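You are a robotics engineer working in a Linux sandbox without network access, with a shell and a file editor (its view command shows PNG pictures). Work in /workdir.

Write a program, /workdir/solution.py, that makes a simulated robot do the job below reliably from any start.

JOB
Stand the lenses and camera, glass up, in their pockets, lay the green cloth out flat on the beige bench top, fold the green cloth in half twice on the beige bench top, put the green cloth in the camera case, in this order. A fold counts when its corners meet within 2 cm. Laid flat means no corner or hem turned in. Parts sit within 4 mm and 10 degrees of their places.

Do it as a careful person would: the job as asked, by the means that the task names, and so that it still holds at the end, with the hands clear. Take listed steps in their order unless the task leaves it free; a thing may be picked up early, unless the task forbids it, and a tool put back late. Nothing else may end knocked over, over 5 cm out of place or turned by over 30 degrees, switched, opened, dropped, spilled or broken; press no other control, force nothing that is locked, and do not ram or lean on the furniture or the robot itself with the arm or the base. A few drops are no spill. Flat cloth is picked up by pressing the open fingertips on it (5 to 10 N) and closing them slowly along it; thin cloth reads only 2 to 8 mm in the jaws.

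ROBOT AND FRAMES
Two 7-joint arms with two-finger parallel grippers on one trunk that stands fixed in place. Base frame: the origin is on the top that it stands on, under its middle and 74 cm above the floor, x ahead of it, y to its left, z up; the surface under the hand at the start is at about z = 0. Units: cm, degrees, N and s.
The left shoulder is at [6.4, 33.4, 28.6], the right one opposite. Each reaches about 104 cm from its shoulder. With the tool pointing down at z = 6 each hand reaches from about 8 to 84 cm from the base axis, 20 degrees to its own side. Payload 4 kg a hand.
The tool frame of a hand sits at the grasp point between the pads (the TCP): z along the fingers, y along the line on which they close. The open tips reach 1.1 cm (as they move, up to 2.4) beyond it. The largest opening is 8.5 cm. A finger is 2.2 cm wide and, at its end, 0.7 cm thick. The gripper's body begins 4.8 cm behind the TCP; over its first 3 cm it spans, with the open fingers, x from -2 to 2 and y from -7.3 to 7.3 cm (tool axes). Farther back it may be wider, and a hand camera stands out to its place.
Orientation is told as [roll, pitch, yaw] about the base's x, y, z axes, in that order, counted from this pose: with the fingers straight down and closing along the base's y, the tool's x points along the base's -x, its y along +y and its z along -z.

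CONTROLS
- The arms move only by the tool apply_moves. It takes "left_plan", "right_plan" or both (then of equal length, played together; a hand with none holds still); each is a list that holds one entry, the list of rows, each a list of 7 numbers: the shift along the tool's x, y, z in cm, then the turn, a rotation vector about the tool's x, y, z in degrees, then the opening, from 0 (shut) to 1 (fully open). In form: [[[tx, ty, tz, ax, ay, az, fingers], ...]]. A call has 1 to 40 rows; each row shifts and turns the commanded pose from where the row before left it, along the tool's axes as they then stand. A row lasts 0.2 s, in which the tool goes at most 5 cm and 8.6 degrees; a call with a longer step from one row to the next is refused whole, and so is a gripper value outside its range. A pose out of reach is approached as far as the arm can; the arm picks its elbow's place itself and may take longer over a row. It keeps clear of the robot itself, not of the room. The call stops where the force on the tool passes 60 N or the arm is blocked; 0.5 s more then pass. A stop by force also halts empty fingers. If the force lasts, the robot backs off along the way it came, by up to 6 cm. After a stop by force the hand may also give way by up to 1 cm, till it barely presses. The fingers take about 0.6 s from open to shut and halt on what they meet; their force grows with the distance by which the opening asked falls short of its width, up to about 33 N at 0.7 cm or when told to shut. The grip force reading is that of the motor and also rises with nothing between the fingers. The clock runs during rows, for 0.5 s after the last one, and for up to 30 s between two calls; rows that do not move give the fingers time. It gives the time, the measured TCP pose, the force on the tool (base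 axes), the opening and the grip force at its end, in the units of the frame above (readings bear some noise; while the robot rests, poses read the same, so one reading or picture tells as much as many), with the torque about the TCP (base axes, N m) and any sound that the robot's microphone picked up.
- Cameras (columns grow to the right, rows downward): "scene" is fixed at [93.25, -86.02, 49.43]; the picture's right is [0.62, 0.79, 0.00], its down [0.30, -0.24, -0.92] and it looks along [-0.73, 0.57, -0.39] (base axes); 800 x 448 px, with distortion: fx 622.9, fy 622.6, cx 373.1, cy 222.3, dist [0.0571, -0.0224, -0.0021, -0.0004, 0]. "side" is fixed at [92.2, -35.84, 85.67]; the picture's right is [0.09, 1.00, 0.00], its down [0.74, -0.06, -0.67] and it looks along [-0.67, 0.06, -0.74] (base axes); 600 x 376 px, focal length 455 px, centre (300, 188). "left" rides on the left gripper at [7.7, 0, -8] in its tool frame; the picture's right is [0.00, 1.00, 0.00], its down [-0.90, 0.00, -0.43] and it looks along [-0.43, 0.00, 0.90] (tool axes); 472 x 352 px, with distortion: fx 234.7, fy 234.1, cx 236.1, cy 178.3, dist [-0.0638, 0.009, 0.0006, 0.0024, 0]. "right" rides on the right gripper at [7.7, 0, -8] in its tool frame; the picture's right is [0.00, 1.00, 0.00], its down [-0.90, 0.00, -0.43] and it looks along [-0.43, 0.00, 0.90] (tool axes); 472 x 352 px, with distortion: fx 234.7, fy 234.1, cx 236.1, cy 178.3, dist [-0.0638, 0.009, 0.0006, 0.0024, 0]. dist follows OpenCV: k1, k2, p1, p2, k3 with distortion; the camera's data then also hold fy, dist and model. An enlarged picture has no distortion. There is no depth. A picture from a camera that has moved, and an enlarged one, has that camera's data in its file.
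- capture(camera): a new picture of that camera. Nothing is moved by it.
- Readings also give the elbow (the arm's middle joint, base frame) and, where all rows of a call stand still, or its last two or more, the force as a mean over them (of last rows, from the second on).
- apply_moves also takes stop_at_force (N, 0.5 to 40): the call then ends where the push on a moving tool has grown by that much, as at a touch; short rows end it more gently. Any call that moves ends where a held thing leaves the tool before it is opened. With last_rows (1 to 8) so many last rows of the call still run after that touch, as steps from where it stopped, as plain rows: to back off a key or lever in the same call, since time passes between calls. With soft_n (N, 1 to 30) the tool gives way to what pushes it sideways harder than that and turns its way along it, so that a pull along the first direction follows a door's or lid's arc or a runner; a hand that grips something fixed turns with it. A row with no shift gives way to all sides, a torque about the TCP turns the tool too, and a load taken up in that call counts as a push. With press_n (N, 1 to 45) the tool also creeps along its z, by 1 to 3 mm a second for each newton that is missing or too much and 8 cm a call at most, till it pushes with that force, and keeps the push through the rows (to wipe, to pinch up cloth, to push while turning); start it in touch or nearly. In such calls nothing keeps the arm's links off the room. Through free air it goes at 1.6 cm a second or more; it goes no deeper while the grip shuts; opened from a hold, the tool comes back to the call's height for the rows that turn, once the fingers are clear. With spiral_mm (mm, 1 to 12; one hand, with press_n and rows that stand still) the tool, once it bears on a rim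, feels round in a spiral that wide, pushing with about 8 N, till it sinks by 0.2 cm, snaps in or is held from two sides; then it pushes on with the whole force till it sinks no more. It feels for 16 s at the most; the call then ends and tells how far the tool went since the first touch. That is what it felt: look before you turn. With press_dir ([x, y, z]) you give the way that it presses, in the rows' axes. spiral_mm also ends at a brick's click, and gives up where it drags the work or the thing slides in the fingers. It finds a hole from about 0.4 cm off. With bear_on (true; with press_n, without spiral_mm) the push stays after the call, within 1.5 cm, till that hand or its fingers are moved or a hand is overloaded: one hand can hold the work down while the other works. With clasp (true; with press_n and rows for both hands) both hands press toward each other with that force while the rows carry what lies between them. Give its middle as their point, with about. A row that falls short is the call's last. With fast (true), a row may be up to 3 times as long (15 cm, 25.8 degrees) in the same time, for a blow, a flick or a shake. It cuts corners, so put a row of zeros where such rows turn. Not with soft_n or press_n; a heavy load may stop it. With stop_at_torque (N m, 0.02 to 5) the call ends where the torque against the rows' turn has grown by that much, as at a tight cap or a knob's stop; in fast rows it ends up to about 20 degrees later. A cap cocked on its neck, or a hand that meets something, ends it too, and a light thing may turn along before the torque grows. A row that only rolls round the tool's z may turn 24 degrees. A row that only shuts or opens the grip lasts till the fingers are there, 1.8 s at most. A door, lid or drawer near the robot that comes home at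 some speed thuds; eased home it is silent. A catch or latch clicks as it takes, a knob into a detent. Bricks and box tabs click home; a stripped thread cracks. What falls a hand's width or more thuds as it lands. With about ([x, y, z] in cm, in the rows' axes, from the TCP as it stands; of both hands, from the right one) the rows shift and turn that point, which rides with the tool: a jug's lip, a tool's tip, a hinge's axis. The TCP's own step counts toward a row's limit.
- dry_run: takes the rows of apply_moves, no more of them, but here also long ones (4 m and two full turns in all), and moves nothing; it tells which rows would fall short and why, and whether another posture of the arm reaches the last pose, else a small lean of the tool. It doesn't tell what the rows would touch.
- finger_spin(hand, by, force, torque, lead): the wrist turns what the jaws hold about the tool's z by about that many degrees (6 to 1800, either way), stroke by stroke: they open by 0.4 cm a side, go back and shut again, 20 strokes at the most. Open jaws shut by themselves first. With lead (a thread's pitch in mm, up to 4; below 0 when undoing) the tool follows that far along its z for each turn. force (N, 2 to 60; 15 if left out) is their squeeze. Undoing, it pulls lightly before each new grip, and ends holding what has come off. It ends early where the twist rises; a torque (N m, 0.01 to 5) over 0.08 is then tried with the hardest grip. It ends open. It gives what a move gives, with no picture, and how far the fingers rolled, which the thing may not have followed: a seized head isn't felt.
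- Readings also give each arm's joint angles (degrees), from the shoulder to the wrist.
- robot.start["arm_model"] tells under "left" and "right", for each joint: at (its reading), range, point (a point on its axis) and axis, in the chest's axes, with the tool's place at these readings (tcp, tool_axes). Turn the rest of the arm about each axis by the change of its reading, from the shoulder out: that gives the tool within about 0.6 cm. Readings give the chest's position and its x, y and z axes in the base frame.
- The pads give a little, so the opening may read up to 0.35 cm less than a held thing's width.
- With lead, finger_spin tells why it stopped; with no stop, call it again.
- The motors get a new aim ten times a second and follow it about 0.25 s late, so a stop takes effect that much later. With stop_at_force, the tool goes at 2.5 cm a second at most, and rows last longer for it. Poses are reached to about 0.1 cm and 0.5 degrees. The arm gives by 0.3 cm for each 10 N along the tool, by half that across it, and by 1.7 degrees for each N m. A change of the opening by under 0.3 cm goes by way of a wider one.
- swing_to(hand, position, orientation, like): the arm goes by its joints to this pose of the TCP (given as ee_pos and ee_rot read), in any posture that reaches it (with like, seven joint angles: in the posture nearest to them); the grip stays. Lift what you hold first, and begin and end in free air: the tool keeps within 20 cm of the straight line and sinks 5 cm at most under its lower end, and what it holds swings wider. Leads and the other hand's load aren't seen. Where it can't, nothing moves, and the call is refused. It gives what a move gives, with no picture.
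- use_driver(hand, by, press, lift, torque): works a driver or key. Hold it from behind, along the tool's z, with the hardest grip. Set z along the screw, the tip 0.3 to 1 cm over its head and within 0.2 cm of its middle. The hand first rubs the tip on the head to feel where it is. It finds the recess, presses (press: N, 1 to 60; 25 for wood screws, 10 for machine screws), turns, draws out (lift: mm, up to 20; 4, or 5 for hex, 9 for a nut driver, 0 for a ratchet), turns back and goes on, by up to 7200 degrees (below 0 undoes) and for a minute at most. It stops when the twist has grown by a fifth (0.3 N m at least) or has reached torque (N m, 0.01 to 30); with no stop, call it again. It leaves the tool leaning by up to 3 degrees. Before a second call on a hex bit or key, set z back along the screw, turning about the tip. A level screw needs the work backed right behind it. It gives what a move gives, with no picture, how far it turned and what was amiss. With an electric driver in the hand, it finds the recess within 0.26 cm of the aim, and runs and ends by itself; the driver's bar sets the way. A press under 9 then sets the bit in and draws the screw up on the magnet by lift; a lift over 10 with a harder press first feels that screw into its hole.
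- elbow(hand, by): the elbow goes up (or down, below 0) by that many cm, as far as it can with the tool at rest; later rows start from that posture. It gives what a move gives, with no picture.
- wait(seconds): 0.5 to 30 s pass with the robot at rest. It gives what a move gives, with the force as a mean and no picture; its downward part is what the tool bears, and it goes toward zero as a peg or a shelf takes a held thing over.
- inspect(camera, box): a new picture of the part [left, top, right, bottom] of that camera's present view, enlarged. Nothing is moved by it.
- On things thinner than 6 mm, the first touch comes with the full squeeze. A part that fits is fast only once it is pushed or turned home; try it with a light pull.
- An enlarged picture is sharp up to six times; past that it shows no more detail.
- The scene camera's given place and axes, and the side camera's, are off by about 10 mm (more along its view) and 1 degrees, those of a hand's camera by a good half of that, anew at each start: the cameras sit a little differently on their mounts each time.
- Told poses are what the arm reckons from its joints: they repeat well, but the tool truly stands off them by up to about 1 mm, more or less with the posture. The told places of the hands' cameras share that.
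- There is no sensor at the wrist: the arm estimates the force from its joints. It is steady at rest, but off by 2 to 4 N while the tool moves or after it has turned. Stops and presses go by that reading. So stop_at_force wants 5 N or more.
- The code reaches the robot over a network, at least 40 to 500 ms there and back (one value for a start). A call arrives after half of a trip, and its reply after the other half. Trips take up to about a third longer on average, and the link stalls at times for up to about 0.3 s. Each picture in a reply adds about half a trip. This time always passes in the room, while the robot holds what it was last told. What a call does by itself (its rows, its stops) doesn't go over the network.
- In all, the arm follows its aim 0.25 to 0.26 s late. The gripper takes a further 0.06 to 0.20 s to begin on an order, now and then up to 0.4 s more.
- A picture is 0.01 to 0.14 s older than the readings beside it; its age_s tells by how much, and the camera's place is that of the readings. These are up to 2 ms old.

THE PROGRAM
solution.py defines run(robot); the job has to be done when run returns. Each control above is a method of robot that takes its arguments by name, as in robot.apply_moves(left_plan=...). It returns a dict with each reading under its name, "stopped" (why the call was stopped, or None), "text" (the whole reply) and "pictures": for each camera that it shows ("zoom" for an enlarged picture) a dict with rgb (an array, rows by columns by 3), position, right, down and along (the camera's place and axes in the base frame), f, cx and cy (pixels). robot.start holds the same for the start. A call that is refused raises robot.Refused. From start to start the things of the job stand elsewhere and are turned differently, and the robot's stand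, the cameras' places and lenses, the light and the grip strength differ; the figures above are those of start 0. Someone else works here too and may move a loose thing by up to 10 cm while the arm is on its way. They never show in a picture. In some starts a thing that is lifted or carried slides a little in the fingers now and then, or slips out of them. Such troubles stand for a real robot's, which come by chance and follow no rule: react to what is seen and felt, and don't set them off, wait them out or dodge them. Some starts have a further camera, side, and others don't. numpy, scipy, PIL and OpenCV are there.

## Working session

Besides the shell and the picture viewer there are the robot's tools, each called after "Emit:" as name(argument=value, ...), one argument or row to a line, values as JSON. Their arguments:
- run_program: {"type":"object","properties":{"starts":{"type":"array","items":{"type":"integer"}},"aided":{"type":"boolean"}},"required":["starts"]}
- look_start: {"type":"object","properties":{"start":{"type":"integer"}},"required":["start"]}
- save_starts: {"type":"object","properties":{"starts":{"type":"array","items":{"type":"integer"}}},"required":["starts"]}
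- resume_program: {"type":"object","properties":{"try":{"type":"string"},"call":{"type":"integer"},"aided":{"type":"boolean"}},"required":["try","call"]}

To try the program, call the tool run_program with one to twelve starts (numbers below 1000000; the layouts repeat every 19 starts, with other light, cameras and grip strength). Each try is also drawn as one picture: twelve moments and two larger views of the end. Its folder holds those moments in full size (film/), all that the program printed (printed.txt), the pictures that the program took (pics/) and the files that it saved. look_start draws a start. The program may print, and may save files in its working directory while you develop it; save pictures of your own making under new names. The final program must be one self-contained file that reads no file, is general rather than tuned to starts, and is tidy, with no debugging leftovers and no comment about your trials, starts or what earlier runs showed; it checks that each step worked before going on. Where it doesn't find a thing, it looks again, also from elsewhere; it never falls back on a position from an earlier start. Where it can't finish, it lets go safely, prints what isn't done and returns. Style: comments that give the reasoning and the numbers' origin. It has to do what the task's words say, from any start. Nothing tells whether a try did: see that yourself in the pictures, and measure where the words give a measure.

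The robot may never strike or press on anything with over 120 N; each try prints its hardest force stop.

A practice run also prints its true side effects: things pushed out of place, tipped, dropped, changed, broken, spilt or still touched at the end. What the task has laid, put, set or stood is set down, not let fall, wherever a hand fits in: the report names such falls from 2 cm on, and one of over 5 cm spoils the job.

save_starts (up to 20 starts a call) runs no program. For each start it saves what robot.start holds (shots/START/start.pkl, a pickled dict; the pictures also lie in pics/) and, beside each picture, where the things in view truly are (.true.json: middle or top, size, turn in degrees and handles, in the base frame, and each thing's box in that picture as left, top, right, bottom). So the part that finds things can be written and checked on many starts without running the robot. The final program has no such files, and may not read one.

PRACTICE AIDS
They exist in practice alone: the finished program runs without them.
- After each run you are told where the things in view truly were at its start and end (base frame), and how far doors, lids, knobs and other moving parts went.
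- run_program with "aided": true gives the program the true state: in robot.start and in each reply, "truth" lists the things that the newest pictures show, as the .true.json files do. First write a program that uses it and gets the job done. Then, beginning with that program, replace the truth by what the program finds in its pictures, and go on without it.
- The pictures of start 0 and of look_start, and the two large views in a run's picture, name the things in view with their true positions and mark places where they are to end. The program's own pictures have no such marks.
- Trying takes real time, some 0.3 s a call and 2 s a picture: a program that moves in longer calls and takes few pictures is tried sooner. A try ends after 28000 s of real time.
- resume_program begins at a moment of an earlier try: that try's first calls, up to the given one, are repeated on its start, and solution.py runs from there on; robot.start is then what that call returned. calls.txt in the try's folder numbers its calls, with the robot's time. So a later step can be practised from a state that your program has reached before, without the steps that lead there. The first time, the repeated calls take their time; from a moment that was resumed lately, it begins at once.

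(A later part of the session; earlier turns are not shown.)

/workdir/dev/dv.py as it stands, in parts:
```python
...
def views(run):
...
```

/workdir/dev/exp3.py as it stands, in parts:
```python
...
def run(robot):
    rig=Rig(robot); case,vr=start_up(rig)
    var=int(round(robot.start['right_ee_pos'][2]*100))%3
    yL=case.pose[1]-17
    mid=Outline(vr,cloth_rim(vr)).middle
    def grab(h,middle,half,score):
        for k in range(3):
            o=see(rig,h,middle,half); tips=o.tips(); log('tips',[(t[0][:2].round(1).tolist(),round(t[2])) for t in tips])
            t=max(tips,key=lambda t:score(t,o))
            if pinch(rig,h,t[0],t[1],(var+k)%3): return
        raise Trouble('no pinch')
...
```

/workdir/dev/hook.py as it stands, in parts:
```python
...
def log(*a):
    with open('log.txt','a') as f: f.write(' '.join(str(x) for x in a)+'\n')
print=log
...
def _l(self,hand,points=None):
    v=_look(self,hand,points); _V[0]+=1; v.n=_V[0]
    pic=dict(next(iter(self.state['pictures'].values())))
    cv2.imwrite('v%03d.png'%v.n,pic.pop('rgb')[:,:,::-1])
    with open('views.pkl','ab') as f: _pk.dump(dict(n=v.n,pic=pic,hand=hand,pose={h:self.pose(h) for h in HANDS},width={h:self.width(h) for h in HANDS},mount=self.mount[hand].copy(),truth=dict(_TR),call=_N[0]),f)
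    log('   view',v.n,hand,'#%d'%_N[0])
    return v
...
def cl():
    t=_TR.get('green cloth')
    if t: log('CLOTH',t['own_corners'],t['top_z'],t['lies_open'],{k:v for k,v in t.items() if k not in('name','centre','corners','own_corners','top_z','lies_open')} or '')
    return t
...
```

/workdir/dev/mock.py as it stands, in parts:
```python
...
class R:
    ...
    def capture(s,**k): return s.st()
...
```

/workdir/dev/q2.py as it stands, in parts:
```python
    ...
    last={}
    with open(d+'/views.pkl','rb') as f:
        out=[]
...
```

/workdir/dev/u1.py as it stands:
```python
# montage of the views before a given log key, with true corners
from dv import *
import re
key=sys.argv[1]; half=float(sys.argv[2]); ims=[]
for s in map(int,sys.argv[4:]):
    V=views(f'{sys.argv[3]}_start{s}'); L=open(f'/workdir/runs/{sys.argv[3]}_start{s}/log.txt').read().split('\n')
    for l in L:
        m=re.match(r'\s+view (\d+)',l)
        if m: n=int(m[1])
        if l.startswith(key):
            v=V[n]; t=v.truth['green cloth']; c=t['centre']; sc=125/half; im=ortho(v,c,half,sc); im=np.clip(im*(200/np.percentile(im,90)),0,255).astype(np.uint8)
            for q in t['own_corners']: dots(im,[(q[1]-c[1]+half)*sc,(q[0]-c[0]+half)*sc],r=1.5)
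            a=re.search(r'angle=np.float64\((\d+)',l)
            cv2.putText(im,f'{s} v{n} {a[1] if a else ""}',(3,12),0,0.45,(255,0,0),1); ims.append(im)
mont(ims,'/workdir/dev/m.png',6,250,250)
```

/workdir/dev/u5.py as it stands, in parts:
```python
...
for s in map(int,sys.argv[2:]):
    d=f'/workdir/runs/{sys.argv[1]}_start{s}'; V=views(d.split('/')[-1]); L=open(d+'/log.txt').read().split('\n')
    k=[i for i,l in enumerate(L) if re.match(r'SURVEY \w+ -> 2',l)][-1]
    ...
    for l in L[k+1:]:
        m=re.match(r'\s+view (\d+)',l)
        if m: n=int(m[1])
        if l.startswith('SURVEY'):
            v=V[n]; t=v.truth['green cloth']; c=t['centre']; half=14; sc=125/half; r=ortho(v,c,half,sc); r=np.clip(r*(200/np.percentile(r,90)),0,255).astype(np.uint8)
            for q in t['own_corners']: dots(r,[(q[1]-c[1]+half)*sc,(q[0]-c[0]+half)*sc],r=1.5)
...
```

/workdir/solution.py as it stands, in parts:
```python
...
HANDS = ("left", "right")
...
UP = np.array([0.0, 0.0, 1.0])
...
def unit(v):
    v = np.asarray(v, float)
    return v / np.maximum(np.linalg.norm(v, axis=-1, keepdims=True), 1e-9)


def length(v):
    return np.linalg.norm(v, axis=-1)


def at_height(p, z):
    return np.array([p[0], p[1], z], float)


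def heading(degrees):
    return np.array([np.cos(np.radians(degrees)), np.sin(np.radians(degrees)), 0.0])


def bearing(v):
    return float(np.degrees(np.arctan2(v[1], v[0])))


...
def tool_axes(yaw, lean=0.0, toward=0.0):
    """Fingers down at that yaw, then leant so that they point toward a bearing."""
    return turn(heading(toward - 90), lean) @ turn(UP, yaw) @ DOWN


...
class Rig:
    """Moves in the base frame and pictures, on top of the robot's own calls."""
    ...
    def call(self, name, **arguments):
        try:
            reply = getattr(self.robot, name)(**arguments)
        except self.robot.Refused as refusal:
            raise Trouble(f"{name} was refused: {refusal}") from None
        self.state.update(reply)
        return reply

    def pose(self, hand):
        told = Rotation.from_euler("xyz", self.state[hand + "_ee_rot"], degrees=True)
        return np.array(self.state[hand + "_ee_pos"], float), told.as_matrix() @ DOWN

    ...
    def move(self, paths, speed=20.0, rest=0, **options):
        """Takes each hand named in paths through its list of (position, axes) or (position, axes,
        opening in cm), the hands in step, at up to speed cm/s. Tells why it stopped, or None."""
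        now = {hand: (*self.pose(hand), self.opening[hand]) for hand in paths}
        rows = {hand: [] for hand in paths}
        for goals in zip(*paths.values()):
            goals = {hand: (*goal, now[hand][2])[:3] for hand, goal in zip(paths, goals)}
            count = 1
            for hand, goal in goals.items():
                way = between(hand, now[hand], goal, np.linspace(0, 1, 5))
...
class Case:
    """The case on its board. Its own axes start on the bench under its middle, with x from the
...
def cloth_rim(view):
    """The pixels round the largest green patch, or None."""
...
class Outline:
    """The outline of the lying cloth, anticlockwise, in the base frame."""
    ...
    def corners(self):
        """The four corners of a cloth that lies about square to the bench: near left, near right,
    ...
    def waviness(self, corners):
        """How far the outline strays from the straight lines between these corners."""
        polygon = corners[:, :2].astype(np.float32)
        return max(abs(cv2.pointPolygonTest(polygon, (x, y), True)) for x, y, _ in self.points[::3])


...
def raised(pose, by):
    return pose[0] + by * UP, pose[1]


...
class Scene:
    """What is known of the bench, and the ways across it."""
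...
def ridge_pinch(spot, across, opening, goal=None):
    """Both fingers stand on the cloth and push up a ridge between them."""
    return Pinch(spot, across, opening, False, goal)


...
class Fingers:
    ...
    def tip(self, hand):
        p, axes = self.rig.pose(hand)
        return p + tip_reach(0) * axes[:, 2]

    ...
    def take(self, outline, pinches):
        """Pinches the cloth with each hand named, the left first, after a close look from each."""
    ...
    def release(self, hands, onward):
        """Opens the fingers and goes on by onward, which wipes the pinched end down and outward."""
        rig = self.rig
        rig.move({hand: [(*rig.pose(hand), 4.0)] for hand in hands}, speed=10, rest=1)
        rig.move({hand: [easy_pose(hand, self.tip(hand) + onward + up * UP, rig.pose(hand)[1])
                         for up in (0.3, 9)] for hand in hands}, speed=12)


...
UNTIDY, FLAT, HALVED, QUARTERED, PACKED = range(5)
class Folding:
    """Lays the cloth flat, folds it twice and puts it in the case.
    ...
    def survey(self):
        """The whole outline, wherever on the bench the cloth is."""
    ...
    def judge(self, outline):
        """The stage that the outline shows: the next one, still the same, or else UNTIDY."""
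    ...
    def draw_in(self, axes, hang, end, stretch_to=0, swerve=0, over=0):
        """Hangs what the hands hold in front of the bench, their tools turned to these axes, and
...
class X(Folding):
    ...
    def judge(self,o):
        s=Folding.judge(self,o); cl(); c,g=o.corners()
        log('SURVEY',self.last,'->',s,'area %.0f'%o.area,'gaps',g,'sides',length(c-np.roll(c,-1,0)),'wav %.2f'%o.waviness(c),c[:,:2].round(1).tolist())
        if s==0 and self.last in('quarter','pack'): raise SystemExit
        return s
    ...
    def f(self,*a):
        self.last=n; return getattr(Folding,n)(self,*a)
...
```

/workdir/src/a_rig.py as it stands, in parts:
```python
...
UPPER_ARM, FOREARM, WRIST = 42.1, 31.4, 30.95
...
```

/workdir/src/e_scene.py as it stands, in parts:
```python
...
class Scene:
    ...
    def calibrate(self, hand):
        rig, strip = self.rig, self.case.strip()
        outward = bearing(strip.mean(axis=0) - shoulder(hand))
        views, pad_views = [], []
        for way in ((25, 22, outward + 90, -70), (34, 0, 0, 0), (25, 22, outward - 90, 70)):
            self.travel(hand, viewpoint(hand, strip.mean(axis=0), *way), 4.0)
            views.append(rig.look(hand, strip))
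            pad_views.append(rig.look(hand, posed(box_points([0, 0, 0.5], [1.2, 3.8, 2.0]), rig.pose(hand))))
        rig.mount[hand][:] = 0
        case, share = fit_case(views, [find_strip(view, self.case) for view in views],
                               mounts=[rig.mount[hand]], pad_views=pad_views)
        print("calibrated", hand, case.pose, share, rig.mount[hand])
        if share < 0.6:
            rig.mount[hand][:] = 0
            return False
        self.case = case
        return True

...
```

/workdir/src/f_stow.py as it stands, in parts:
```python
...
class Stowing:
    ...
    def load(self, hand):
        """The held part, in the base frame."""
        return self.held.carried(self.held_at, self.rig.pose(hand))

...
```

View /workdir/dev/m.png

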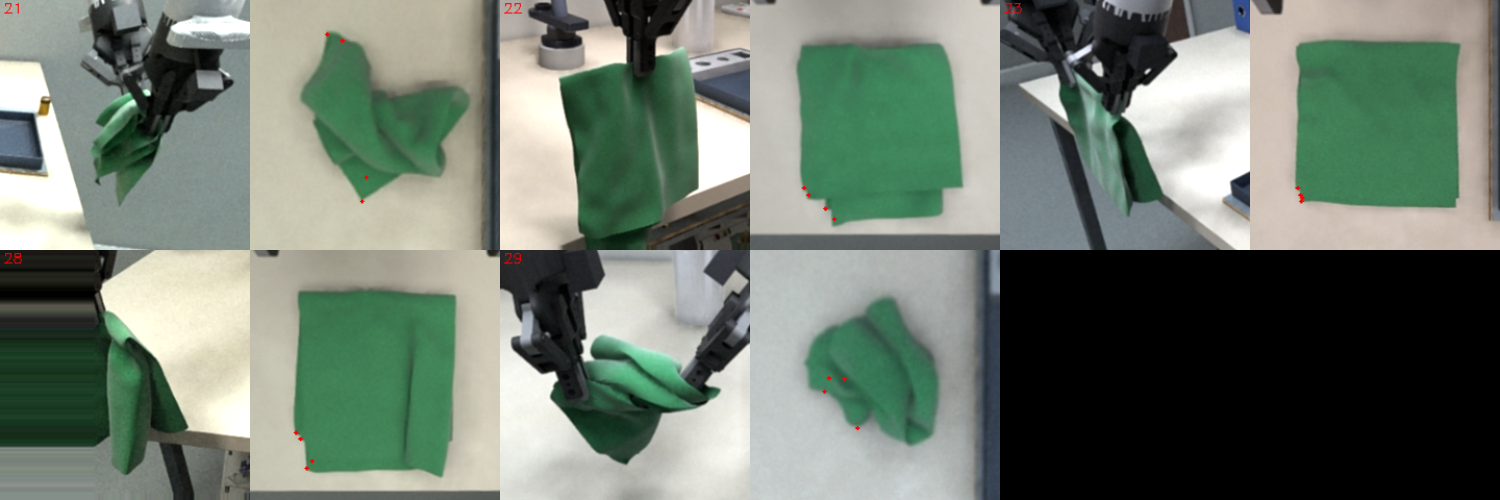

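```bash
cd /workdir && export OMP_NUM_THREADS=1 && cat > dev/res.py <<'EOF'
# table of resumable states (after each SURVEY): right pose -> mounts, case
import pickle,glob,re,sys,numpy as np
T=[]
for d in sorted(sum((glob.glob(f'/workdir/runs/{r}_start*') for r in sys.argv[1:]),[])):
    L=open(d+'/log.txt').read().split('\n'); V={}
    with open(d+'/views.pkl','rb') as f:
        while 1:
            try: v=pickle.load(f); V[v['n']]=v
            except EOFError: break
    M={}
    for v in V.values(): M[v['hand']]=v['mount'].round(3).tolist()
    for l in L:
        m=re.match(r'\s+view (\d+)',l)
        if m: n=int(m[1])
        if l.startswith('calibrated'): case=[float(x) for x in l.split('[')[1].split(']')[0].split()]
        if l.startswith('CLOTH'): c=l
        if l.startswith('SURVEY'):
            op=float(c.split(']]')[1].split()[1]); w=l.split()
            if op>0.78 or w[1] in('halve','fold1','quarter','fold2'):
                v=V[n]; name=d.split('/')[-1]
                T.append((name,v['call'],np.r_[v['pose']['right'][0],v['pose']['left'][0]].round(2).tolist(),M,case,v['truth']['green cloth']['centre']))
                print(name,v['call'],w[1],op,c[6:].split(']]')[0] if op<.6 else '',case[1])
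open('/workdir/dev/restab.py','w').write('\n_RES='+repr(T)+'\n')
EOF
python3 dev/res.py 011 012; sed -n 90,97p runs/012_start21/calls.txt
```

```text
011_start0 106 rough 0.92  -9.01
011_start0 130 flat 0.97  -9.01
011_start0 154 fold1 0.51 [[35.6, -62.8, 0.4], [35.7, -61.6, 0.2], [53.5, -31.7, 0.3], [53.3, -32.2, 0.1 -9.01
011_start0 177 fold2 0.15 [[38.7, -40.6, 0.8], [39.1, -37.2, 0.3], [40.2, -41.1, 0.1], [39.9, -40.4, 1.3 -9.01
011_start5 75 rough 0.83  -9.01
011_start5 104 flat 0.97  -9.01
011_start5 128 fold1 0.51 [[52.9, -31.8, 0.9], [53.2, -32.4, 0.1], [35.3, -63.0, 0.1], [36.1, -61.8, 0.2 -9.01
011_start5 151 fold2 0.15 [[44.8, -37.5, 0.8], [41.6, -31.6, 0.1], [29.3, -31.6, 0.1], [34.7, -31.9, 0.1 -9.01
011_start6 78 rough 1.0  -8.96
011_start6 99 flat 0.97  -8.96
011_start6 123 fold1 0.51 [[53.6, -31.9, 0.3], [53.6, -32.4, 0.3], [34.8, -62.3, 1.0], [35.6, -62.0, 0.8 -8.96
011_start6 143 fold2 0.26 [[51.0, -41.3, 0.7], [51.1, -41.2, 0.6], [51.3, -41.2, 0.1], [49.4, -41.8, 0.1 -8.96
011_start7 74 rough 0.99  21.05
011_start7 98 flat 0.98  21.05
011_start7 122 fold1 0.5 [[54.6, -17.5, 1.0], [54.6, -18.1, 0.1], [53.8, -53.4, 0.2], [53.7, -51.7, 0.2 21.05
011_start7 135 fold2 0.26 [[51.4, -34.3, 1.4], [51.7, -33.7, 0.4], [52.3, -35.1, 0.4], [50.6, -34.9, 0.5 21.05
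012_start19 321 shake_out 0.99  -8.99
012_start19 341 halve 0.51 [[34.6, -63.1, 0.1], [53.2, -33.1, 0.5], [53.4, -32.9, 0.6], [35.2, -62.9, 0.1 -8.99
012_start20 310 shake_out 0.84  -8.96
012_start20 336 lay_again 0.96  -8.96
012_start21 75 shake_out 0.97  -9.01
012_start21 95 halve 0.5 [[53.2, -32.9, 0.7], [33.3, -61.6, 0.1], [36.1, -63.0, 0.1], [53.6, -32.5, 0.9 -9.01
012_start21 119 quarter 0.15 [[40.2, -33.9, 0.1], [24.9, -36.6, 0.8], [24.2, -38.3, 0.3], [42.9, -34.4, 0.1 -9.01
012_start22 199 shake_out 0.9  21.0
012_start22 264 shake_out 1.0  21.0
012_start22 284 halve 0.51 [[53.9, -52.6, 0.2], [54.6, -17.2, 0.4], [54.6, -17.4, 0.4], [54.2, -52.5, 0.7 21.0
012_start22 297 quarter 0.26 [[55.9, -31.4, 0.1], [53.2, -34.3, 0.6], [52.4, -34.8, 0.1], [54.7, -32.4, 0.1 21.0
012_start23 201 shake_out 0.98  -8.96
012_start23 221 halve 0.51 [[53.2, -31.6, 0.1], [35.8, -62.3, 0.2], [36.1, -62.0, 0.5], [53.1, -32.0, 0.1 -8.96
012_start23 241 quarter 0.25 [[50.5, -41.8, 0.4], [50.9, -41.9, 0.1], [50.2, -42.0, 0.1], [49.4, -42.3, 0.4 -8.96
012_start24 88 shake_out 0.84  -8.99
012_start24 129 shake_out 0.81  -8.99
012_start24 171 shake_out 0.8  -8.99
012_start24 176 put_down 0.8  -8.99
012_start24 181 put_down 0.8  -8.99
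012_start24 226 shake_out 0.84  -8.99
012_start24 231 put_down 0.84  -8.99
012_start24 236 put_down 0.84  -8.99
012_start25 172 shake_out 0.99  -8.97
012_start25 192 halve 0.5 [[53.5, -31.9, 0.1], [35.3, -62.0, 0.1], [35.6, -61.9, 0.1], [52.5, -31.4, 0.4 -8.97
012_start25 264 shake_out 0.91  -8.97
012_start25 289 put_down 0.91  -8.97
012_start26 74 shake_out 0.95  21.02
012_start26 103 lay_again 0.91  21.02
012_start26 124 lay_again 0.88  21.02
012_start26 177 shake_out 0.92  21.02
012_start26 240 shake_out 0.84  21.02
012_start26 261 lay_again 0.97  21.02
012_start26 291 lay_again 0.81  21.02
012_start27 79 shake_out 0.92  21.04
012_start27 111 lay_again 0.9  21.04
012_start27 139 lay_again 0.82  21.04
012_start27 181 shake_out 0.88  21.04
012_start27 204 lay_again 0.91  21.04
012_start27 225 lay_again 0.86  21.04
012_start27 270 shake_out 0.93  21.04
012_start27 293 lay_again 0.92  21.04
012_start28 131 shake_out 0.98  21.11
012_start28 151 halve 0.51 [[54.4, -52.7, 0.4], [54.3, -51.9, 0.1], [54.4, -16.9, 0.1], [54.6, -17.3, 0.2 21.11
012_start28 165 quarter 0.27 [[51.0, -35.8, 0.2], [51.7, -35.3, 0.1], [55.0, -34.6, 0.1], [54.2, -34.0, 0.2 21.11
012_start29 91 shake_out 0.92  -8.99
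012_start29 96 put_down 0.92  -8.99
012_start29 101 put_down 0.92  -8.99
012_start29 187 shake_out 0.98  -8.99
012_start29 207 halve 0.51 [[35.1, -62.6, 1.0], [52.3, -33.2, 1.1], [53.4, -32.2, 0.1], [35.4, -62.1, 0.1 -8.99
012_start29 231 quarter 0.13 [[36.3, -35.6, 0.3], [41.8, -34.1, 0.9], [37.7, -37.8, 0.1], [36.2, -37.3, 0.1 -8.99
012_start30 75 shake_out 0.9  -9.0
012_start30 80 put_down 0.9  -9.0
012_start30 85 put_down 0.9  -9.0
012_start30 212 shake_out 0.92  -9.0
012_start30 234 lay_again 1.0  -9.0
012_start30 254 halve 0.5 [[54.5, -24.8, 0.1], [54.9, -25.0, 0.1], [53.8, -60.0, 0.1], [54.1, -59.2, 0.1 -9.0
90 231.7 s apply_moves
91 233.5 s apply_moves
92 235.6 s apply_moves
93 240.1 s apply_moves
94 245.5 s apply_moves
95 245.8 s capture
96 249.8 s apply_moves
97 250.0 s capture
```

```bash
cd /workdir && cat > dev/resbase.py <<'EOF'

class _R:
    def __init__(s,robot): s._r=robot; s.start=dict(robot.start); s.Refused=robot.Refused
    def __getattr__(s,n): return getattr(s._r,n)
_FIX={}; _Z=[0]
def zoom(rig,p,half=20,cam=None,tag=''):
    cam=cam or 'scene'
    if cam not in _FIX:
        try: _FIX[cam]=rig.call('capture',camera=cam)['pictures'][cam]
        except Trouble: _FIX[cam]=None
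    c=_FIX[cam]
    if c is None: return
    d=np.asarray(p,float)-c['position']; z=d@c['along']; u=c['f']*(d@c['right'])/z+c['cx']; v=c['f']*(d@c['down'])/z+c['cy']; h=half*c['f']/z
    H,W=c['rgb'].shape[:2]; u=np.clip(u,h,W-h); v=np.clip(v,.7*h,H-.7*h)
    r=rig.call('inspect',camera=cam,box=[int(u-h),int(v-.7*h),int(u+h),int(v+.7*h)])
    _Z[0]+=1; cv2.imwrite('z%02d_%s.png'%(_Z[0],tag),r['pictures']['zoom']['rgb'][:,:,::-1]); log('   zoom',_Z[0],tag); cl()
def resumed(robot):
    key=np.r_[robot.start['right_ee_pos'],robot.start['left_ee_pos']]
    for t in robot.start.get('truth',[]):
        if 'centre' in t: _TR[t['name']]=t
    cc=_TR['green cloth']['centre']
    e=min(_RES,key=lambda e:length(key-e[2])+length(np.subtract(cc,e[5])))
    log('RESUMED',e[0],e[1],length(key-e[2]),length(np.subtract(cc,e[5]))); cl()
    r=_R(robot); r.start['pictures']=dict(robot.start['pictures']); r.start['pictures']['left']=robot.capture(camera='left')['pictures']['left']; _N[0]=e[1]+1
    rig=Rig(r); scene=Scene(rig); scene.case=Case(*e[4])
    for h in HANDS: rig.mount[h][:]=e[3][h]
    v=rig.first_view['right']
    return e[0],rig,scene,Outline(v,cloth_rim(v))
def run(robot):
    import traceback
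    try: go(robot)
    except SystemExit: pass
    except Exception: log('EXC',traceback.format_exc())
def report(f,name,stage):
    f.stage=stage; o=f.survey(); t=cl(); c,g=o.corners(); k=np.array(t['own_corners'])
    D=np.sort(length(k[:,None]-k),axis=1)
    log('SURVEY',name,'->',f.judge(o),'miss %.1f'%(D[:,1].max() if stage==FLAT else D.max()),'area %.0f'%o.area,'gaps',g,'sides',length(c-np.roll(c,-1,0)),'wav %.2f'%o.waviness(c),c[:,:2].round(1).tolist())
    return o
EOF
cat > dev/exp8.py <<'EOF'

def go(robot):
    name,rig,scene,o=resumed(robot); f=Folding(scene); F=f.fingers; f.edge_x=57.5; f.middle=o.middle
    c,_=o.corners(); ends=(c[0]+c[1])/2,(c[2]+c[3])/2; u=unit(ends[1]-ends[0]); mid=c.mean(0)
    if name=='012_start21':
        _p=F.pinch
        def p(*a): _p(*a); zoom(rig,mid,20,tag='pinch'+a[0]); zoom(rig,mid,20,'side',tag='pinch'+a[0])
        F.pinch=p
        spots=ends[0]+4.2*u,ends[1]-2.2*u; end=np.array([37,f.left_y-4.2,1.8])
        F.take(o,{h:ridge_pinch(s,bearing(u)+90,6.5,(end+length(s-spots[0])*heading(-90),0)) for h,s in zip(HANDS,spots)})
        for dz in (2,3,4,5,5):
            rig.move({h:[raised(rig.pose(h),dz)] for h in HANDS},speed=10); zoom(rig,mid+6*UP,20,tag='up')
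        rig.call('wait',seconds=3); zoom(rig,mid+6*UP,20,tag='wait')
        return
    F.take(o,{'right':ridge_pinch(mid,bearing(u)+90,3.5)})
    zoom(rig,mid,20,tag='pinch'); log('TORQUE',rig.state['right_wrist_torque'])
    end=np.array([38,f.left_y-9.5,1.8]); f.hanging=lambda: zoom(rig,F.tip('right')-8*UP,20,tag='hang')
    f.draw_in({'right':tool_axes(90)},17,end); f.middle=at_height(end+(6,0,0),0); F.release(['right'],2.5*heading(180))
    report(f,'quarter',HALVED)
EOF
cat > dev/b.sh <<'EOF'
#!/bin/sh
cd /workdir; cat src/*.py dev/hook.py dev/restab.py dev/resbase.py dev/exp$1.py > solution.py; shift; for a in "$@"; do echo "$a" >> solution.py; done; python3 -c "compile(open('solution.py').read(),'s','exec')"; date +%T
EOF
chmod +x dev/b.sh; dev/b.sh 8
```

```text
05:07:36
```

Emit:
resume_program(
  try="012_start21",
  call=95,
  aided=true,
)

```text
start 21: the program ran to its end; ended at 295 s after 32 calls; force stops 0; side effects: backdrop is still touched; picture: runs/013_start21/film.png
truly, at the start (base frame, cm): silver lens middle [42.5, 14.3, 1.9], turned -89.0 degrees; black lens middle [38.0, 8.0, 3.6], turned -99.0 degrees; gold lens middle [54.9, 10.7, 2.1], turned 26.0 degrees; blue camera middle [34.6, 19.2, 2.0], turned 90.0 degrees; green cloth middle [24.6, -73.0, 1.5], its own corners [[24.4, -80.4, 0.1], [15.1, -78.6, 0.1], [33.2, -68.0, 0.1], [28.7, -79.7, 0.2]], 25% lying open; beige bench top top [16.5, -19.5, 0.0], turned 90.0 degrees; camera case top [39.9, -9.0, 1.3], turned 90.0 degrees; camera kit board middle [36.5, -4.5, 0.5], turned 90.0 degrees; camera case middle [36.5, -9.0, 2.2], turned 90.0 degrees
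truly, at the end (base frame, cm): silver lens middle [42.5, 14.3, 1.9], turned -89.0 degrees; black lens middle [38.0, 8.0, 3.6], turned -99.0 degrees; gold lens middle [54.9, 10.7, 2.1], turned 26.0 degrees; blue camera middle [34.6, 19.2, 2.0], turned 90.0 degrees; green cloth middle [38.5, -44.2, 7.1], its own corners [[47.3, -48.3, 1.1], [44.0, -49.8, 0.2], [47.4, -48.9, 1.7], [47.5, -48.3, 1.0]], 16% lying open; beige bench top top [16.5, -19.5, 0.0], turned 90.0 degrees; camera case top [39.9, -9.0, 1.3], turned 90.0 degrees; camera case middle [36.5, -9.0, 2.2], turned 90.0 degrees; camera kit board middle [36.5, -4.5, 0.5], turned 90.0 degrees
```

Emit:
resume_program(
  try="011_start7",
  call=122,
  aided=true,
)

```text
start 7: the program ran to its end; ended at 343 s after 19 calls; force stops 0; side effects: none; picture: runs/014_start7/film.png
truly, at the start (base frame, cm): silver lens middle [48.7, 40.1, 2.8], turned -154.0 degrees; black lens middle [21.4, 36.6, 3.6], turned -179.0 degrees; gold lens middle [40.2, 41.5, 3.0], turned -92.0 degrees; blue camera middle [35.6, 39.5, 2.9], turned -159.0 degrees; green cloth middle [28.6, -42.7, 1.8], its own corners [[27.4, -50.4, 0.1], [19.3, -44.1, 0.3], [39.7, -37.8, 0.1], [30.5, -50.1, 0.2]], 26% lying open; beige bench top top [16.5, 10.5, 0.0], turned 90.0 degrees; camera case top [39.9, 21.0, 1.3], turned 90.0 degrees; camera kit board middle [36.5, 25.5, 0.5], turned 90.0 degrees; camera case middle [36.5, 21.0, 2.2], turned 90.0 degrees
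truly, at the end (base frame, cm): silver lens middle [48.7, 40.1, 2.8], turned -154.0 degrees; black lens middle [21.4, 36.6, 3.6], turned -179.0 degrees; gold lens middle [40.2, 41.5, 3.0], turned -92.0 degrees; blue camera middle [35.6, 39.5, 2.9], turned -159.0 degrees; green cloth middle [49.7, -26.8, 0.2], its own corners [[52.2, -37.5, 1.1], [61.3, -26.2, -4.7], [62.3, -19.1, -6.1], [52.1, -36.1, 0.8]], 32% lying open; beige bench top top [16.5, 10.5, 0.0], turned 90.0 degrees; camera case top [39.9, 21.0, 1.3], turned 90.0 degrees; camera case middle [36.5, 21.0, 2.2], turned 90.0 degrees; camera kit board middle [36.5, 25.5, 0.5], turned 90.0 degrees
```

```bash
cd /workdir; ls -lat --time-style=full-iso runs | head -5
```

```text
total 348
drwxr-xr-x  4 agent agent 4096 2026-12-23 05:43:54.436132892 +0000 014_start7
drwxr-xr-x 87 agent agent 4096 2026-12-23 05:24:36.124084037 +0000 .
drwxr-xr-x  4 agent agent 4096 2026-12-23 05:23:24.440081013 +0000 013_start21
drwxr-xr-x  4 agent agent 4096 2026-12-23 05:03:53.616031630 +0000 012_start19
```

```bash
cd /workdir && cut -c1-260 runs/013_start21/log.txt | grep -v "^take"; cut -c1-260 runs/014_start7/log.txt; cat dev/mont.py; python3 dev/mont.py 4 390 runs/013_start21/z*.png runs/014_start7/z*.png
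```

```text
RESUMED 012_start21 95 0.03316624790355758 0.0
CLOTH [[53.2, -32.9, 0.7], [33.3, -61.6, 0.1], [36.1, -63.0, 0.1], [53.6, -32.5, 0.9]] 2.2 0.5 
   #97 250s/652 apply r [ 42.43 -46.52   6.92] F[2. 1. 1.] w6.53 g0 el[ 30. -43.  62.] 
   view 1 right #98
shift_in [ 0.1  0.  -0. ] 0.85999995 242.62
   #99 257s/659 apply l [ 33.37 -40.96   6.79] F[ 1. -2. -0.] w6.48 g0 el[20. -5. 40.] 
   view 2 left #100
shift_in [ 0.2  0.  -0. ] 4.58 251.37
   #101 259s/664 apply l [ 33.6  -40.99   2.72] F[1. 1. 1.] w6.48 g0 el[21. -5. 39.] 
   #102 261s/671 apply l [ 33.6  -41.13   2.19] F[1. 2. 9.] w6.55 g2 el[21. -5. 38.] 
   #103 265s/686 apply l [ 33.51 -41.07   2.8 ] F[3. 1. 7.] w0.29 g35 el[21. -5. 39.] 
   #104 266s/690 apply l [ 33.34 -40.91   3.36] F[ 2. -1. -1.] w0.29 g35 el[21. -5. 39.] 
pinch left 0.29 34.9 [ 34.05 -41.33   1.1 ]
   zoom 1 pinchleft
CLOTH [[50.8, -32.7, 0.7], [32.8, -59.2, 0.1], [35.2, -60.6, 0.1], [51.1, -32.3, 0.9]] 4.2 0.44 
   zoom 2 pinchleft
CLOTH [[50.8, -32.7, 0.7], [32.8, -59.2, 0.1], [35.2, -60.6, 0.1], [51.1, -32.3, 0.9]] 4.2 0.44 
   #109 269s/710 apply r [ 42.43 -46.42   2.64] F[ 2.  1. -1.] w6.53 g0 el[ 32. -44.  60.] 
   #110 271s/719 apply r [ 42.5  -46.43   2.09] F[1. 0. 7.] w6.55 g2 el[ 33. -44.  59.] 
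   #111 280s/767 apply r [ 42.75 -46.48   2.75] F[1. 1. 7.] w0.31 g12 el[ 32. -44.  60.] 
regrip 0.31 11.9
   #112 281s/778 apply r [ 42.76 -46.48   2.79] F[ 2. -0.  1.] w0.29 g34 el[ 32. -44.  60.] 
   #113 282s/784 apply r [ 42.59 -46.5    3.69] F[ 2.  1. -1.] w0.29 g35 el[ 32. -44.  60.] 
pinch right 0.29 34.6 [ 42.17 -46.24   1.34]
   zoom 3 pinchright
CLOTH [[52.0, -37.5, 0.8], [36.4, -58.7, 0.1], [39.8, -59.3, 0.1], [52.4, -37.4, 1.0]] 5.0 0.4 
   zoom 4 pinchright
CLOTH [[52.0, -37.4, 0.8], [36.4, -58.7, 0.1], [39.7, -59.3, 0.1], [52.4, -37.4, 1.0]] 5.0 0.4 
   #116 284s/800 apply l [ 33.35 -40.89   5.37] F[ 1.  0. -1.] w0.29 g34 el[20. -5. 40.] r [ 42.61 -46.5    5.69] F[ 0.  0. -0.] w0.29 g35 el[ 30. -43.  61.] 
   zoom 5 up
CLOTH [[51.8, -38.3, 0.8], [36.9, -58.4, 0.1], [40.5, -58.8, 0.1], [52.2, -38.3, 1.0]] 7.0 0.38 
   #118 286s/811 apply l [ 33.33 -40.86   8.33] F[1. 0. 2.] w0.29 g35 el[20. -5. 41.] r [ 42.6  -46.49   8.71] F[ 0.  0. -4.] w0.29 g35 el[ 29. -42.  63.] 
   zoom 6 up
CLOTH [[50.8, -39.9, 0.8], [38.6, -56.7, 0.1], [42.3, -56.7, 0.1], [51.2, -39.9, 1.0]] 10.1 0.33 
   #120 287s/823 apply l [ 33.45 -40.89  11.05] F[ 3. -1.  2.] w0.29 g35 el[20. -4. 42.] r [ 42.58 -46.44  12.72] F[-0.  2. -3.] w0.29 g35 el[ 26. -41.  64.] 
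   zoom 7 up
CLOTH [[49.4, -43.7, 0.6], [41.2, -53.8, 0.1], [44.9, -53.3, 0.1], [49.8, -43.7, 0.7]] 14.0 0.25 
   #122 289s/833 apply l [ 33.42 -40.93  12.26] F[ 3. -1.  3.] w0.29 g35 el[20. -4. 42.] r [ 42.51 -46.4   14.24] F[-1. -1. -1.] w0.29 g35 el[ 26. -41.  65.] 
   zoom 8 up
CLOTH [[48.1, -46.1, 0.3], [42.5, -51.7, 0.1], [46.1, -50.5, 0.1], [48.5, -46.0, 0.2]] 15.6 0.2 
   #124 290s/842 apply l [ 33.56 -40.99  12.93] F[ 4. -3.  2.] w0.29 g35 el[20. -4. 43.] r [ 42.43 -46.36  15.8 ] F[-3.  3. -5.] w0.29 g35 el[ 25. -41.  65.] 
   zoom 9 up
CLOTH [[47.4, -48.2, 1.2], [44.0, -49.8, 0.2], [47.4, -48.9, 1.7], [47.6, -48.3, 1.1]] 17.1 0.16 
   #126 294s/866 wait 
   zoom 10 wait
CLOTH [[47.3, -48.3, 1.1], [44.0, -49.8, 0.2], [47.4, -48.9, 1.7], [47.5, -48.3, 1.0]] 17.1 0.16 
RESUMED 011_start7 122 0.040000000000005365 0.0
CLOTH [[54.6, -17.5, 1.0], [54.6, -18.1, 0.1], [53.8, -53.4, 0.2], [53.7, -51.7, 0.2]] 1.7 0.5 
take {'right': Pinch(spot=array([ 45.44, -35.03,   0.  ]), way=89.86589977535449, opening=3.5, at_edge=False, goal=None)} 1.4580757916431624 [(array([ 0., -0.,  0.]), 179.86589977535448)]
   #124 304s/906 apply r [ 45.51 -35.     7.28] F[-2. -2.  0.] w3.47 g0 el[ 28. -35.  64.] 
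   view 1 right #125
shift_in [ 0.  0. -0.] 0.0 198.70000000000002
   #126 306s/912 apply r [ 45.43 -35.03   2.97] F[-1. -2.  0.] w3.47 g0 el[ 31. -35.  62.] 
   #127 308s/926 apply r [ 45.49 -35.05   2.47] F[-3. -3.  7.] w3.47 g0 el[ 32. -35.  62.] 
   #128 315s/999 apply r [ 45.57 -35.04   2.62] F[-1. -2.  8.] w0.85 g9 el[ 32. -36.  62.] 
   #129 317s/1011 apply r [ 45.49 -35.05   3.48] F[-1. -4. -1.] w0.20 g27 el[ 31. -36.  62.] 
pinch right 0.2 27.3 [ 45.48 -35.05   1.08]
   zoom 1 pinch
CLOTH [[54.8, -19.2, 1.0], [54.8, -19.4, 0.2], [55.8, -50.8, 0.2], [55.5, -49.1, 0.2]] 3.1 0.45 
TORQUE [0.4, -0.03, -0.26]
   #132 323s/1061 apply r [ 62.49 -26.43  22.31] F[ 0. -1. -1.] w0.20 g28 el[ 32. -25.  61.] 
   zoom 2 hang
CLOTH [[62.6, -34.1, 3.2], [64.8, -18.8, -6.4], [54.7, -28.1, 0.3], [63.6, -32.9, 3.9]] 21.3 0.14 
   #134 328s/1100 apply r [ 38.06 -26.51   4.13] F[-0. -2. -1.] w0.20 g28 el[ 27. -25.  64.] 
   #135 330s/1110 apply r [ 38.06 -26.54   4.11] F[-0. -3. -1.] w4.01 g0 el[ 27. -25.  64.] 
   #136 332s/1115 apply r [ 35.59 -26.6   13.19] F[-1. -1. -0.] w4.01 g0 el[ 16. -27.  69.] 
   #137 334s/1120 apply l [39.96 14.98 30.01] F[ 0. -2. -0.] w8.53 g0 el[13. 28. 70.] 
   #138 339s/1127 apply r [ 37.62 -26.43  19.99] F[-0. -3. -4.] w8.47 g0 el[  6. -34.  71.] 
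   view 2 right #139
   #140 342s/1132 apply r [ 47.64 -26.77  37.29] F[-2. -2. -0.] w8.47 g0 el[ 11. -31.  70.] 
   view 3 right #141
CLOTH [[52.2, -37.5, 1.1], [61.3, -26.2, -4.7], [62.3, -19.1, -6.1], [52.1, -36.1, 0.8]] 2.7 0.32 
SURVEY quarter -> 0 miss 22.2 area 395 gaps [0.38 0.56 0.05 0.85] sides [12.16 13.7  24.28 24.42] wav 6.15 [[37.1, -23.3], [34.5, -35.2], [48.0, -37.2], [60.5, -16.4]]
import sys,cv2,numpy as np,glob,os
def mont(files,out,cols=3,w=472,h=352):
    ims=[]
    for f in files:
        im=cv2.imread(f) if isinstance(f,str) else f
        s=min(w/im.shape[1],h/im.shape[0]); im=cv2.resize(im,None,fx=s,fy=s,interpolation=cv2.INTER_AREA)[:h,:w]
        c=np.zeros((h,w,3),np.uint8); c[:im.shape[0],:im.shape[1]]=im
        if isinstance(f,str): cv2.putText(c,os.path.basename(f)[:-4],(3,14),0,0.45,(0,255,255),1)
        ims.append(c)
    while len(ims)%cols: ims.append(np.zeros_like(ims[0]))
    cv2.imwrite(out,np.vstack([np.hstack(ims[i:i+cols]) for i in range(0,len(ims),cols)]))
if __name__=='__main__':
    w=int(sys.argv[2]); mont(sys.argv[3:],'/workdir/dev/m.png',int(sys.argv[1]),w,int(w*352/472))
```

View /workdir/dev/m.png

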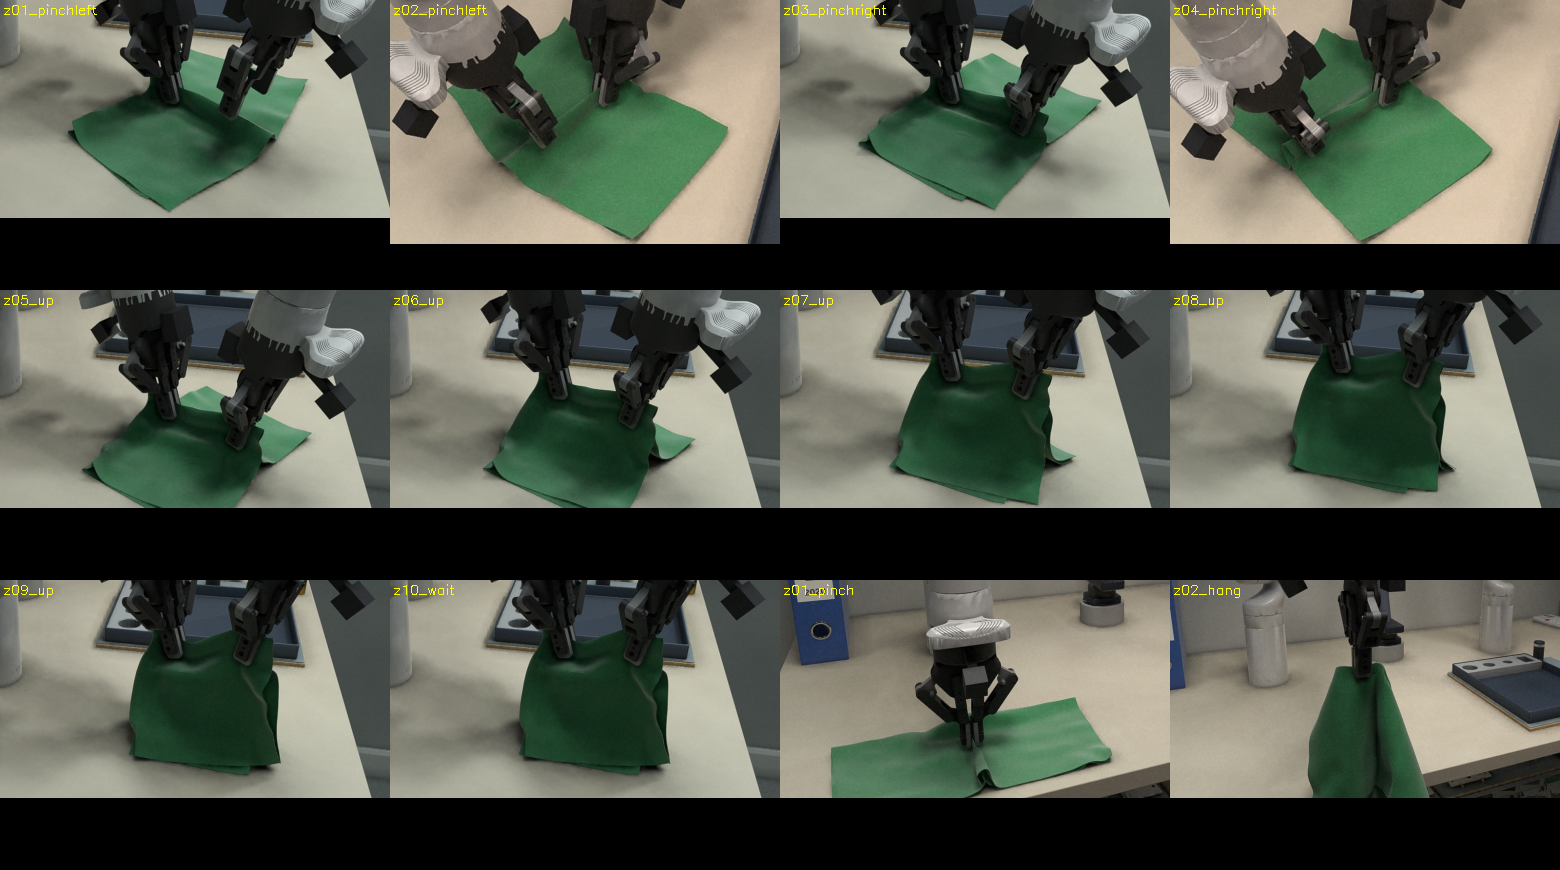

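```bash
cd /workdir
for s in 19 22 23; do grep -B1 "wasn't the next" runs/012_start$s/log.txt | grep apex | cut -c1-200; done; grep -B3 "fell short" runs/012_start25/log.txt | cut -c1-600; grep -h "^apex" runs/012_start*/log.txt | awk '{print $NF}' | cut -c1-4 | sort -n | tr '\n' ' '; cat dev/mock.py
```

```text
apex Tip(place=array([ 36.14, -32.55,   0.  ]), inward=np.float64(205.65684406802748), angle=np.float64(110.24227744046162)) 15.193279650614603
apex Tip(place=array([ 38.22, -33.31,   0.  ]), inward=np.float64(219.939188968587), angle=np.float64(111.40643278601178)) 17.297417122985962
apex Tip(place=array([ 34.09, -38.77,   0.  ]), inward=np.float64(194.66912856838655), angle=np.float64(114.1218280431883)) 16.860583236468365
apex Tip(place=array([ 33.17, -21.64,   0.  ]), inward=np.float64(217.58342949791418), angle=np.float64(110.05848435491419)) 10.730648369973471
apex Tip(place=array([ 41.53, -40.75,   0.  ]), inward=np.float64(201.18797698982084), angle=np.float64(101.21653683166437)) 23.870683593615492
   view 40 right #194
shift_in [ 0.1 -0.1 -0. ] 0.79999995 244.31
   #195 432s/1512 apply l [ 34.19 -33.65   9.81] F[-2.  1. -2.] w6.48 g0 el[18. -2. 49.] 
Looking again: the left hand fell short of its aim.
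--
   view 43 right #205
shift_in [ 0.1 -0.1 -0. ] 1.06 244.47
   #206 459s/1545 apply l [ 34.26 -34.53   9.86] F[-1.  0. -2.] w6.55 g0 el[22. -1. 48.] 
Looking again: the left hand fell short of its aim.
10.7 15.1 16.8 17.2 23.8 26.1 27.5 28.6 28.8 29.0 29.4 30.0 30.4 30.5 30.6 30.8 31.2 31.4 31.4 31.5 31.6 31.7 31.8 32.1 32.2 32.5 32.6 32.7 32.8 32.9 32.9 32.9 33.2 33.6 33.7 35.1 # kinematic stand-in: checks that the cloth code runs, and its strain / clearance along every row
import sys,os; os.chdir('/tmp')
src=open('/workdir/solution.py').read(); exec(compile(src,'solution.py','exec'))
import builtins; P=builtins.print
CY=float(sys.argv[1]); LAY=int(sys.argv[2]); layout=lambda:LAY
def log(*a):
    if str(a[0]).startswith(('EXC','Look','VARI','END','SURV','The','Not','All')) or len(sys.argv)>3: P(*a[:4] if a[0]=='SURVEY' else a)
print=log
class R:
    class Refused(Exception): pass
    def __init__(s):
        s.p={'left':(np.array([33,41,36.]),tool_axes(190)),'right':(np.array([33,-54,36.]),tool_axes(140))}; s.w={h:8.5 for h in HANDS}
        pic=dict(rgb=np.zeros((352,472,3),np.uint8),f=235,cx=236,cy=176); s.pics={'left':pic,'right':pic,'zoom':pic}; s.start=s.st(); s.n=0
    def st(s):
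        d=dict(stopped=None,text='',clock=0,pictures=s.pics)
        for h in HANDS: d.update({h+'_ee_pos':s.p[h][0],h+'_ee_rot':Rotation.from_matrix(s.p[h][1]@DOWN).as_euler('xyz',degrees=True),h+'_width':max(s.w[h],.2),h+'_force':np.zeros(3),h+'_elbow':[0,0,99],h+'_gripper_force':30})
        return d
    def capture(s,**k): return s.st()
    inspect=capture
    def apply_moves(s,**k):
        n=len(next(v for a,v in k.items() if a.endswith('plan'))[0]); worst={h:0 for h in HANDS}; gap=99; room=99; s.n+=1; q={}
        for i in range(n):
            for h in HANDS:
                if h+'_plan' in k:
                    r=np.array(k[h+'_plan'][0][i]); p,a=s.p[h]; assert length(r[:3])<=5 and length(r[3:6])<=8.6,r
                    s.p[h]=p+a@r[:3],a@turn(r[3:6],length(r[3:6])); s.w[h]=r[6]*8.5
                    if strain(h,*s.p[h])>worst[h]: worst[h]=strain(h,*s.p[h]); q[h]=(s.p[h][0].round(),np.round(posture(h,*s.p[h])) if worst[h]<9 else None)
                    room=min(room,REL.room(posed(hand_skin(round(s.w[h],1)),s.p[h]),0.2))
            gap=min(gap,clearance(*[hand_balls(*s.p[h],s.w[h]) for h in HANDS]))
        if max(worst.values())>1.02 or gap<2 or room<-0.1:
            import traceback
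            P('  !',s.n,[f.name for f in traceback.extract_stack()[3:-4]][-4:],{h:(round(w,2),*q[h]) for h,w in worst.items() if w>1.02},'gap %.1f room %.1f'%(gap,room))
        return s.st()
Rig.look=_look
def gb(self):
    global REL
    self.case=Case(36.5,CY,0); self.parts={n:self.seat(n) for n in SHAPES}; REL=self.relief()
Scene.get_bearings=gb; Scene.check_pockets=Scene.measure_case=lambda *a:None; Stowing.run=lambda s:None
front_edge=lambda *a:57.5
Outline.shift_in=lambda *a:np.zeros(3)
class FV:
    size=np.array([9999,9999])
    def on_plane(s,r,z): return np.c_[r-200,np.zeros(len(r))]
def poly(c):
    c=np.array(c,float)[:,:2]; return Outline(FV(),np.vstack([np.linspace(a,b,int(length(b-a)*10),endpoint=False) for a,b in zip(c,np.roll(c,-1,0))])+200)
S=dict(n=0,poly=[(15,CY-70),(30,CY-72),(40,CY-60),(22,CY-56)])
_rel=Fingers.release
def rel(self,hands,*a,**k):
    hands=list(hands); l,r=self.tip('left'),self.tip('right'); u=unit(at_height(r-l,0)); w=np.cross(UP,u); S['n']+=1; n=S['n']; m=(l+r)/2
    if len(hands)==1 and n>1: m=r; u=heading(-90); w=heading(0)
    W,D=(35.1,31) if n==2 else (35.1,35.1) if n<4 else (35.1,17.4) if n==4 else (17.4,17.2)
    S['poly']=[l,r,l+20*u+27*w] if n==1 else [m+a*W/2*u+(b*D-1.6)*w for a,b in ((-1,0),(1,0),(1,1),(-1,1))]
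    _rel(self,hands,*a,**k)
Fingers.release=rel
_see=Folding.see; cloth_rim=lambda v:None
def see(self,hand,m,d):
    _see(self,hand,m,d)
    if hand=='left': t=self.fingers.tip('right'); return poly([t,t+(21,4,0),t+(27,12,0),t+(18,15,0)])
    return poly(S['poly'])
Folding.see=see
run(R())
```

```bash
cd /workdir/dev && export OMP_NUM_THREADS=1 && python3 u1.py apex 26 012 19 22 23; grep -B16 "wasn't the next" ../runs/012_start22/log.txt | cut -c1-220
```

```text
pinch left 0.0 22.4 [ 48.03 -21.15   0.83]
   #94 182s/669 apply l [ 49.05 -20.34   3.01] F[4. 0. 1.] w3.00 g0 el[33.  5. 44.] 
   #95 184s/677 apply l [ 49.09 -20.42   2.41] F[2. 2. 9.] w3.00 g1 el[34.  5. 44.] 
   #96 186s/686 apply l [ 48.09 -21.36   2.51] F[5. 2. 8.] w0.17 g27 el[33.  4. 44.] 
   #97 186s/690 apply l [ 47.84 -21.3    3.17] F[ 4. -0.  1.] w0.17 g27 el[33.  4. 44.] 
pinch left 0.17 27.4 [ 47.78 -21.34   0.77]
   #98 193s/732 apply l [ 61.91 -18.13  37.15] F[5. 0. 1.] w0.17 g28 el[30. 13. 57.] r [ 62.47 -57.79  37.27] F[ 4.  4. -5.] w0.17 g28 el[ 34. -41.  59.] 
   #99 194s/739 apply r [ 62.38 -58.87  37.33] F[-0.  0.  1.] w0.17 g27 el[ 34. -42.  58.] 
stretched 39.255084666919046
CLOTH [[61.8, -58.5, 35.7], [57.4, -31.2, 27.9], [62.8, -18.8, 35.4], [58.0, -32.0, 27.4]] 36.3 0.32 
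   #101 200s/787 apply l [ 22.82 -19.26   3.97] F[4. 0. 2.] w0.17 g27 el[18.  3. 56.] r [ 22.63 -58.17   4.18] F[ 1. -0.  2.] w0.17 g28 el[ 21. -48.  65.] 
   #102 201s/796 apply r [ 22.69 -58.23   4.2 ] F[0. 0. 2.] w4.03 g0 el[ 21. -48.  65.] 
   #103 203s/804 apply r [ 20.17 -58.2   13.25] F[-0. -1.  1.] w4.03 g0 el[ 15. -40.  69.] 
   #104 206s/819 apply r [ 41.25 -38.06  28.49] F[-0.  1.  2.] w8.51 g0 el[  7. -34.  71.] 
   view 25 right #105
apex Tip(place=array([ 33.17, -21.64,   0.  ]), inward=np.float64(217.58342949791418), angle=np.float64(110.05848435491419)) 10.730648369973471
Looking again: the lowest point wasn't the next corner.
```

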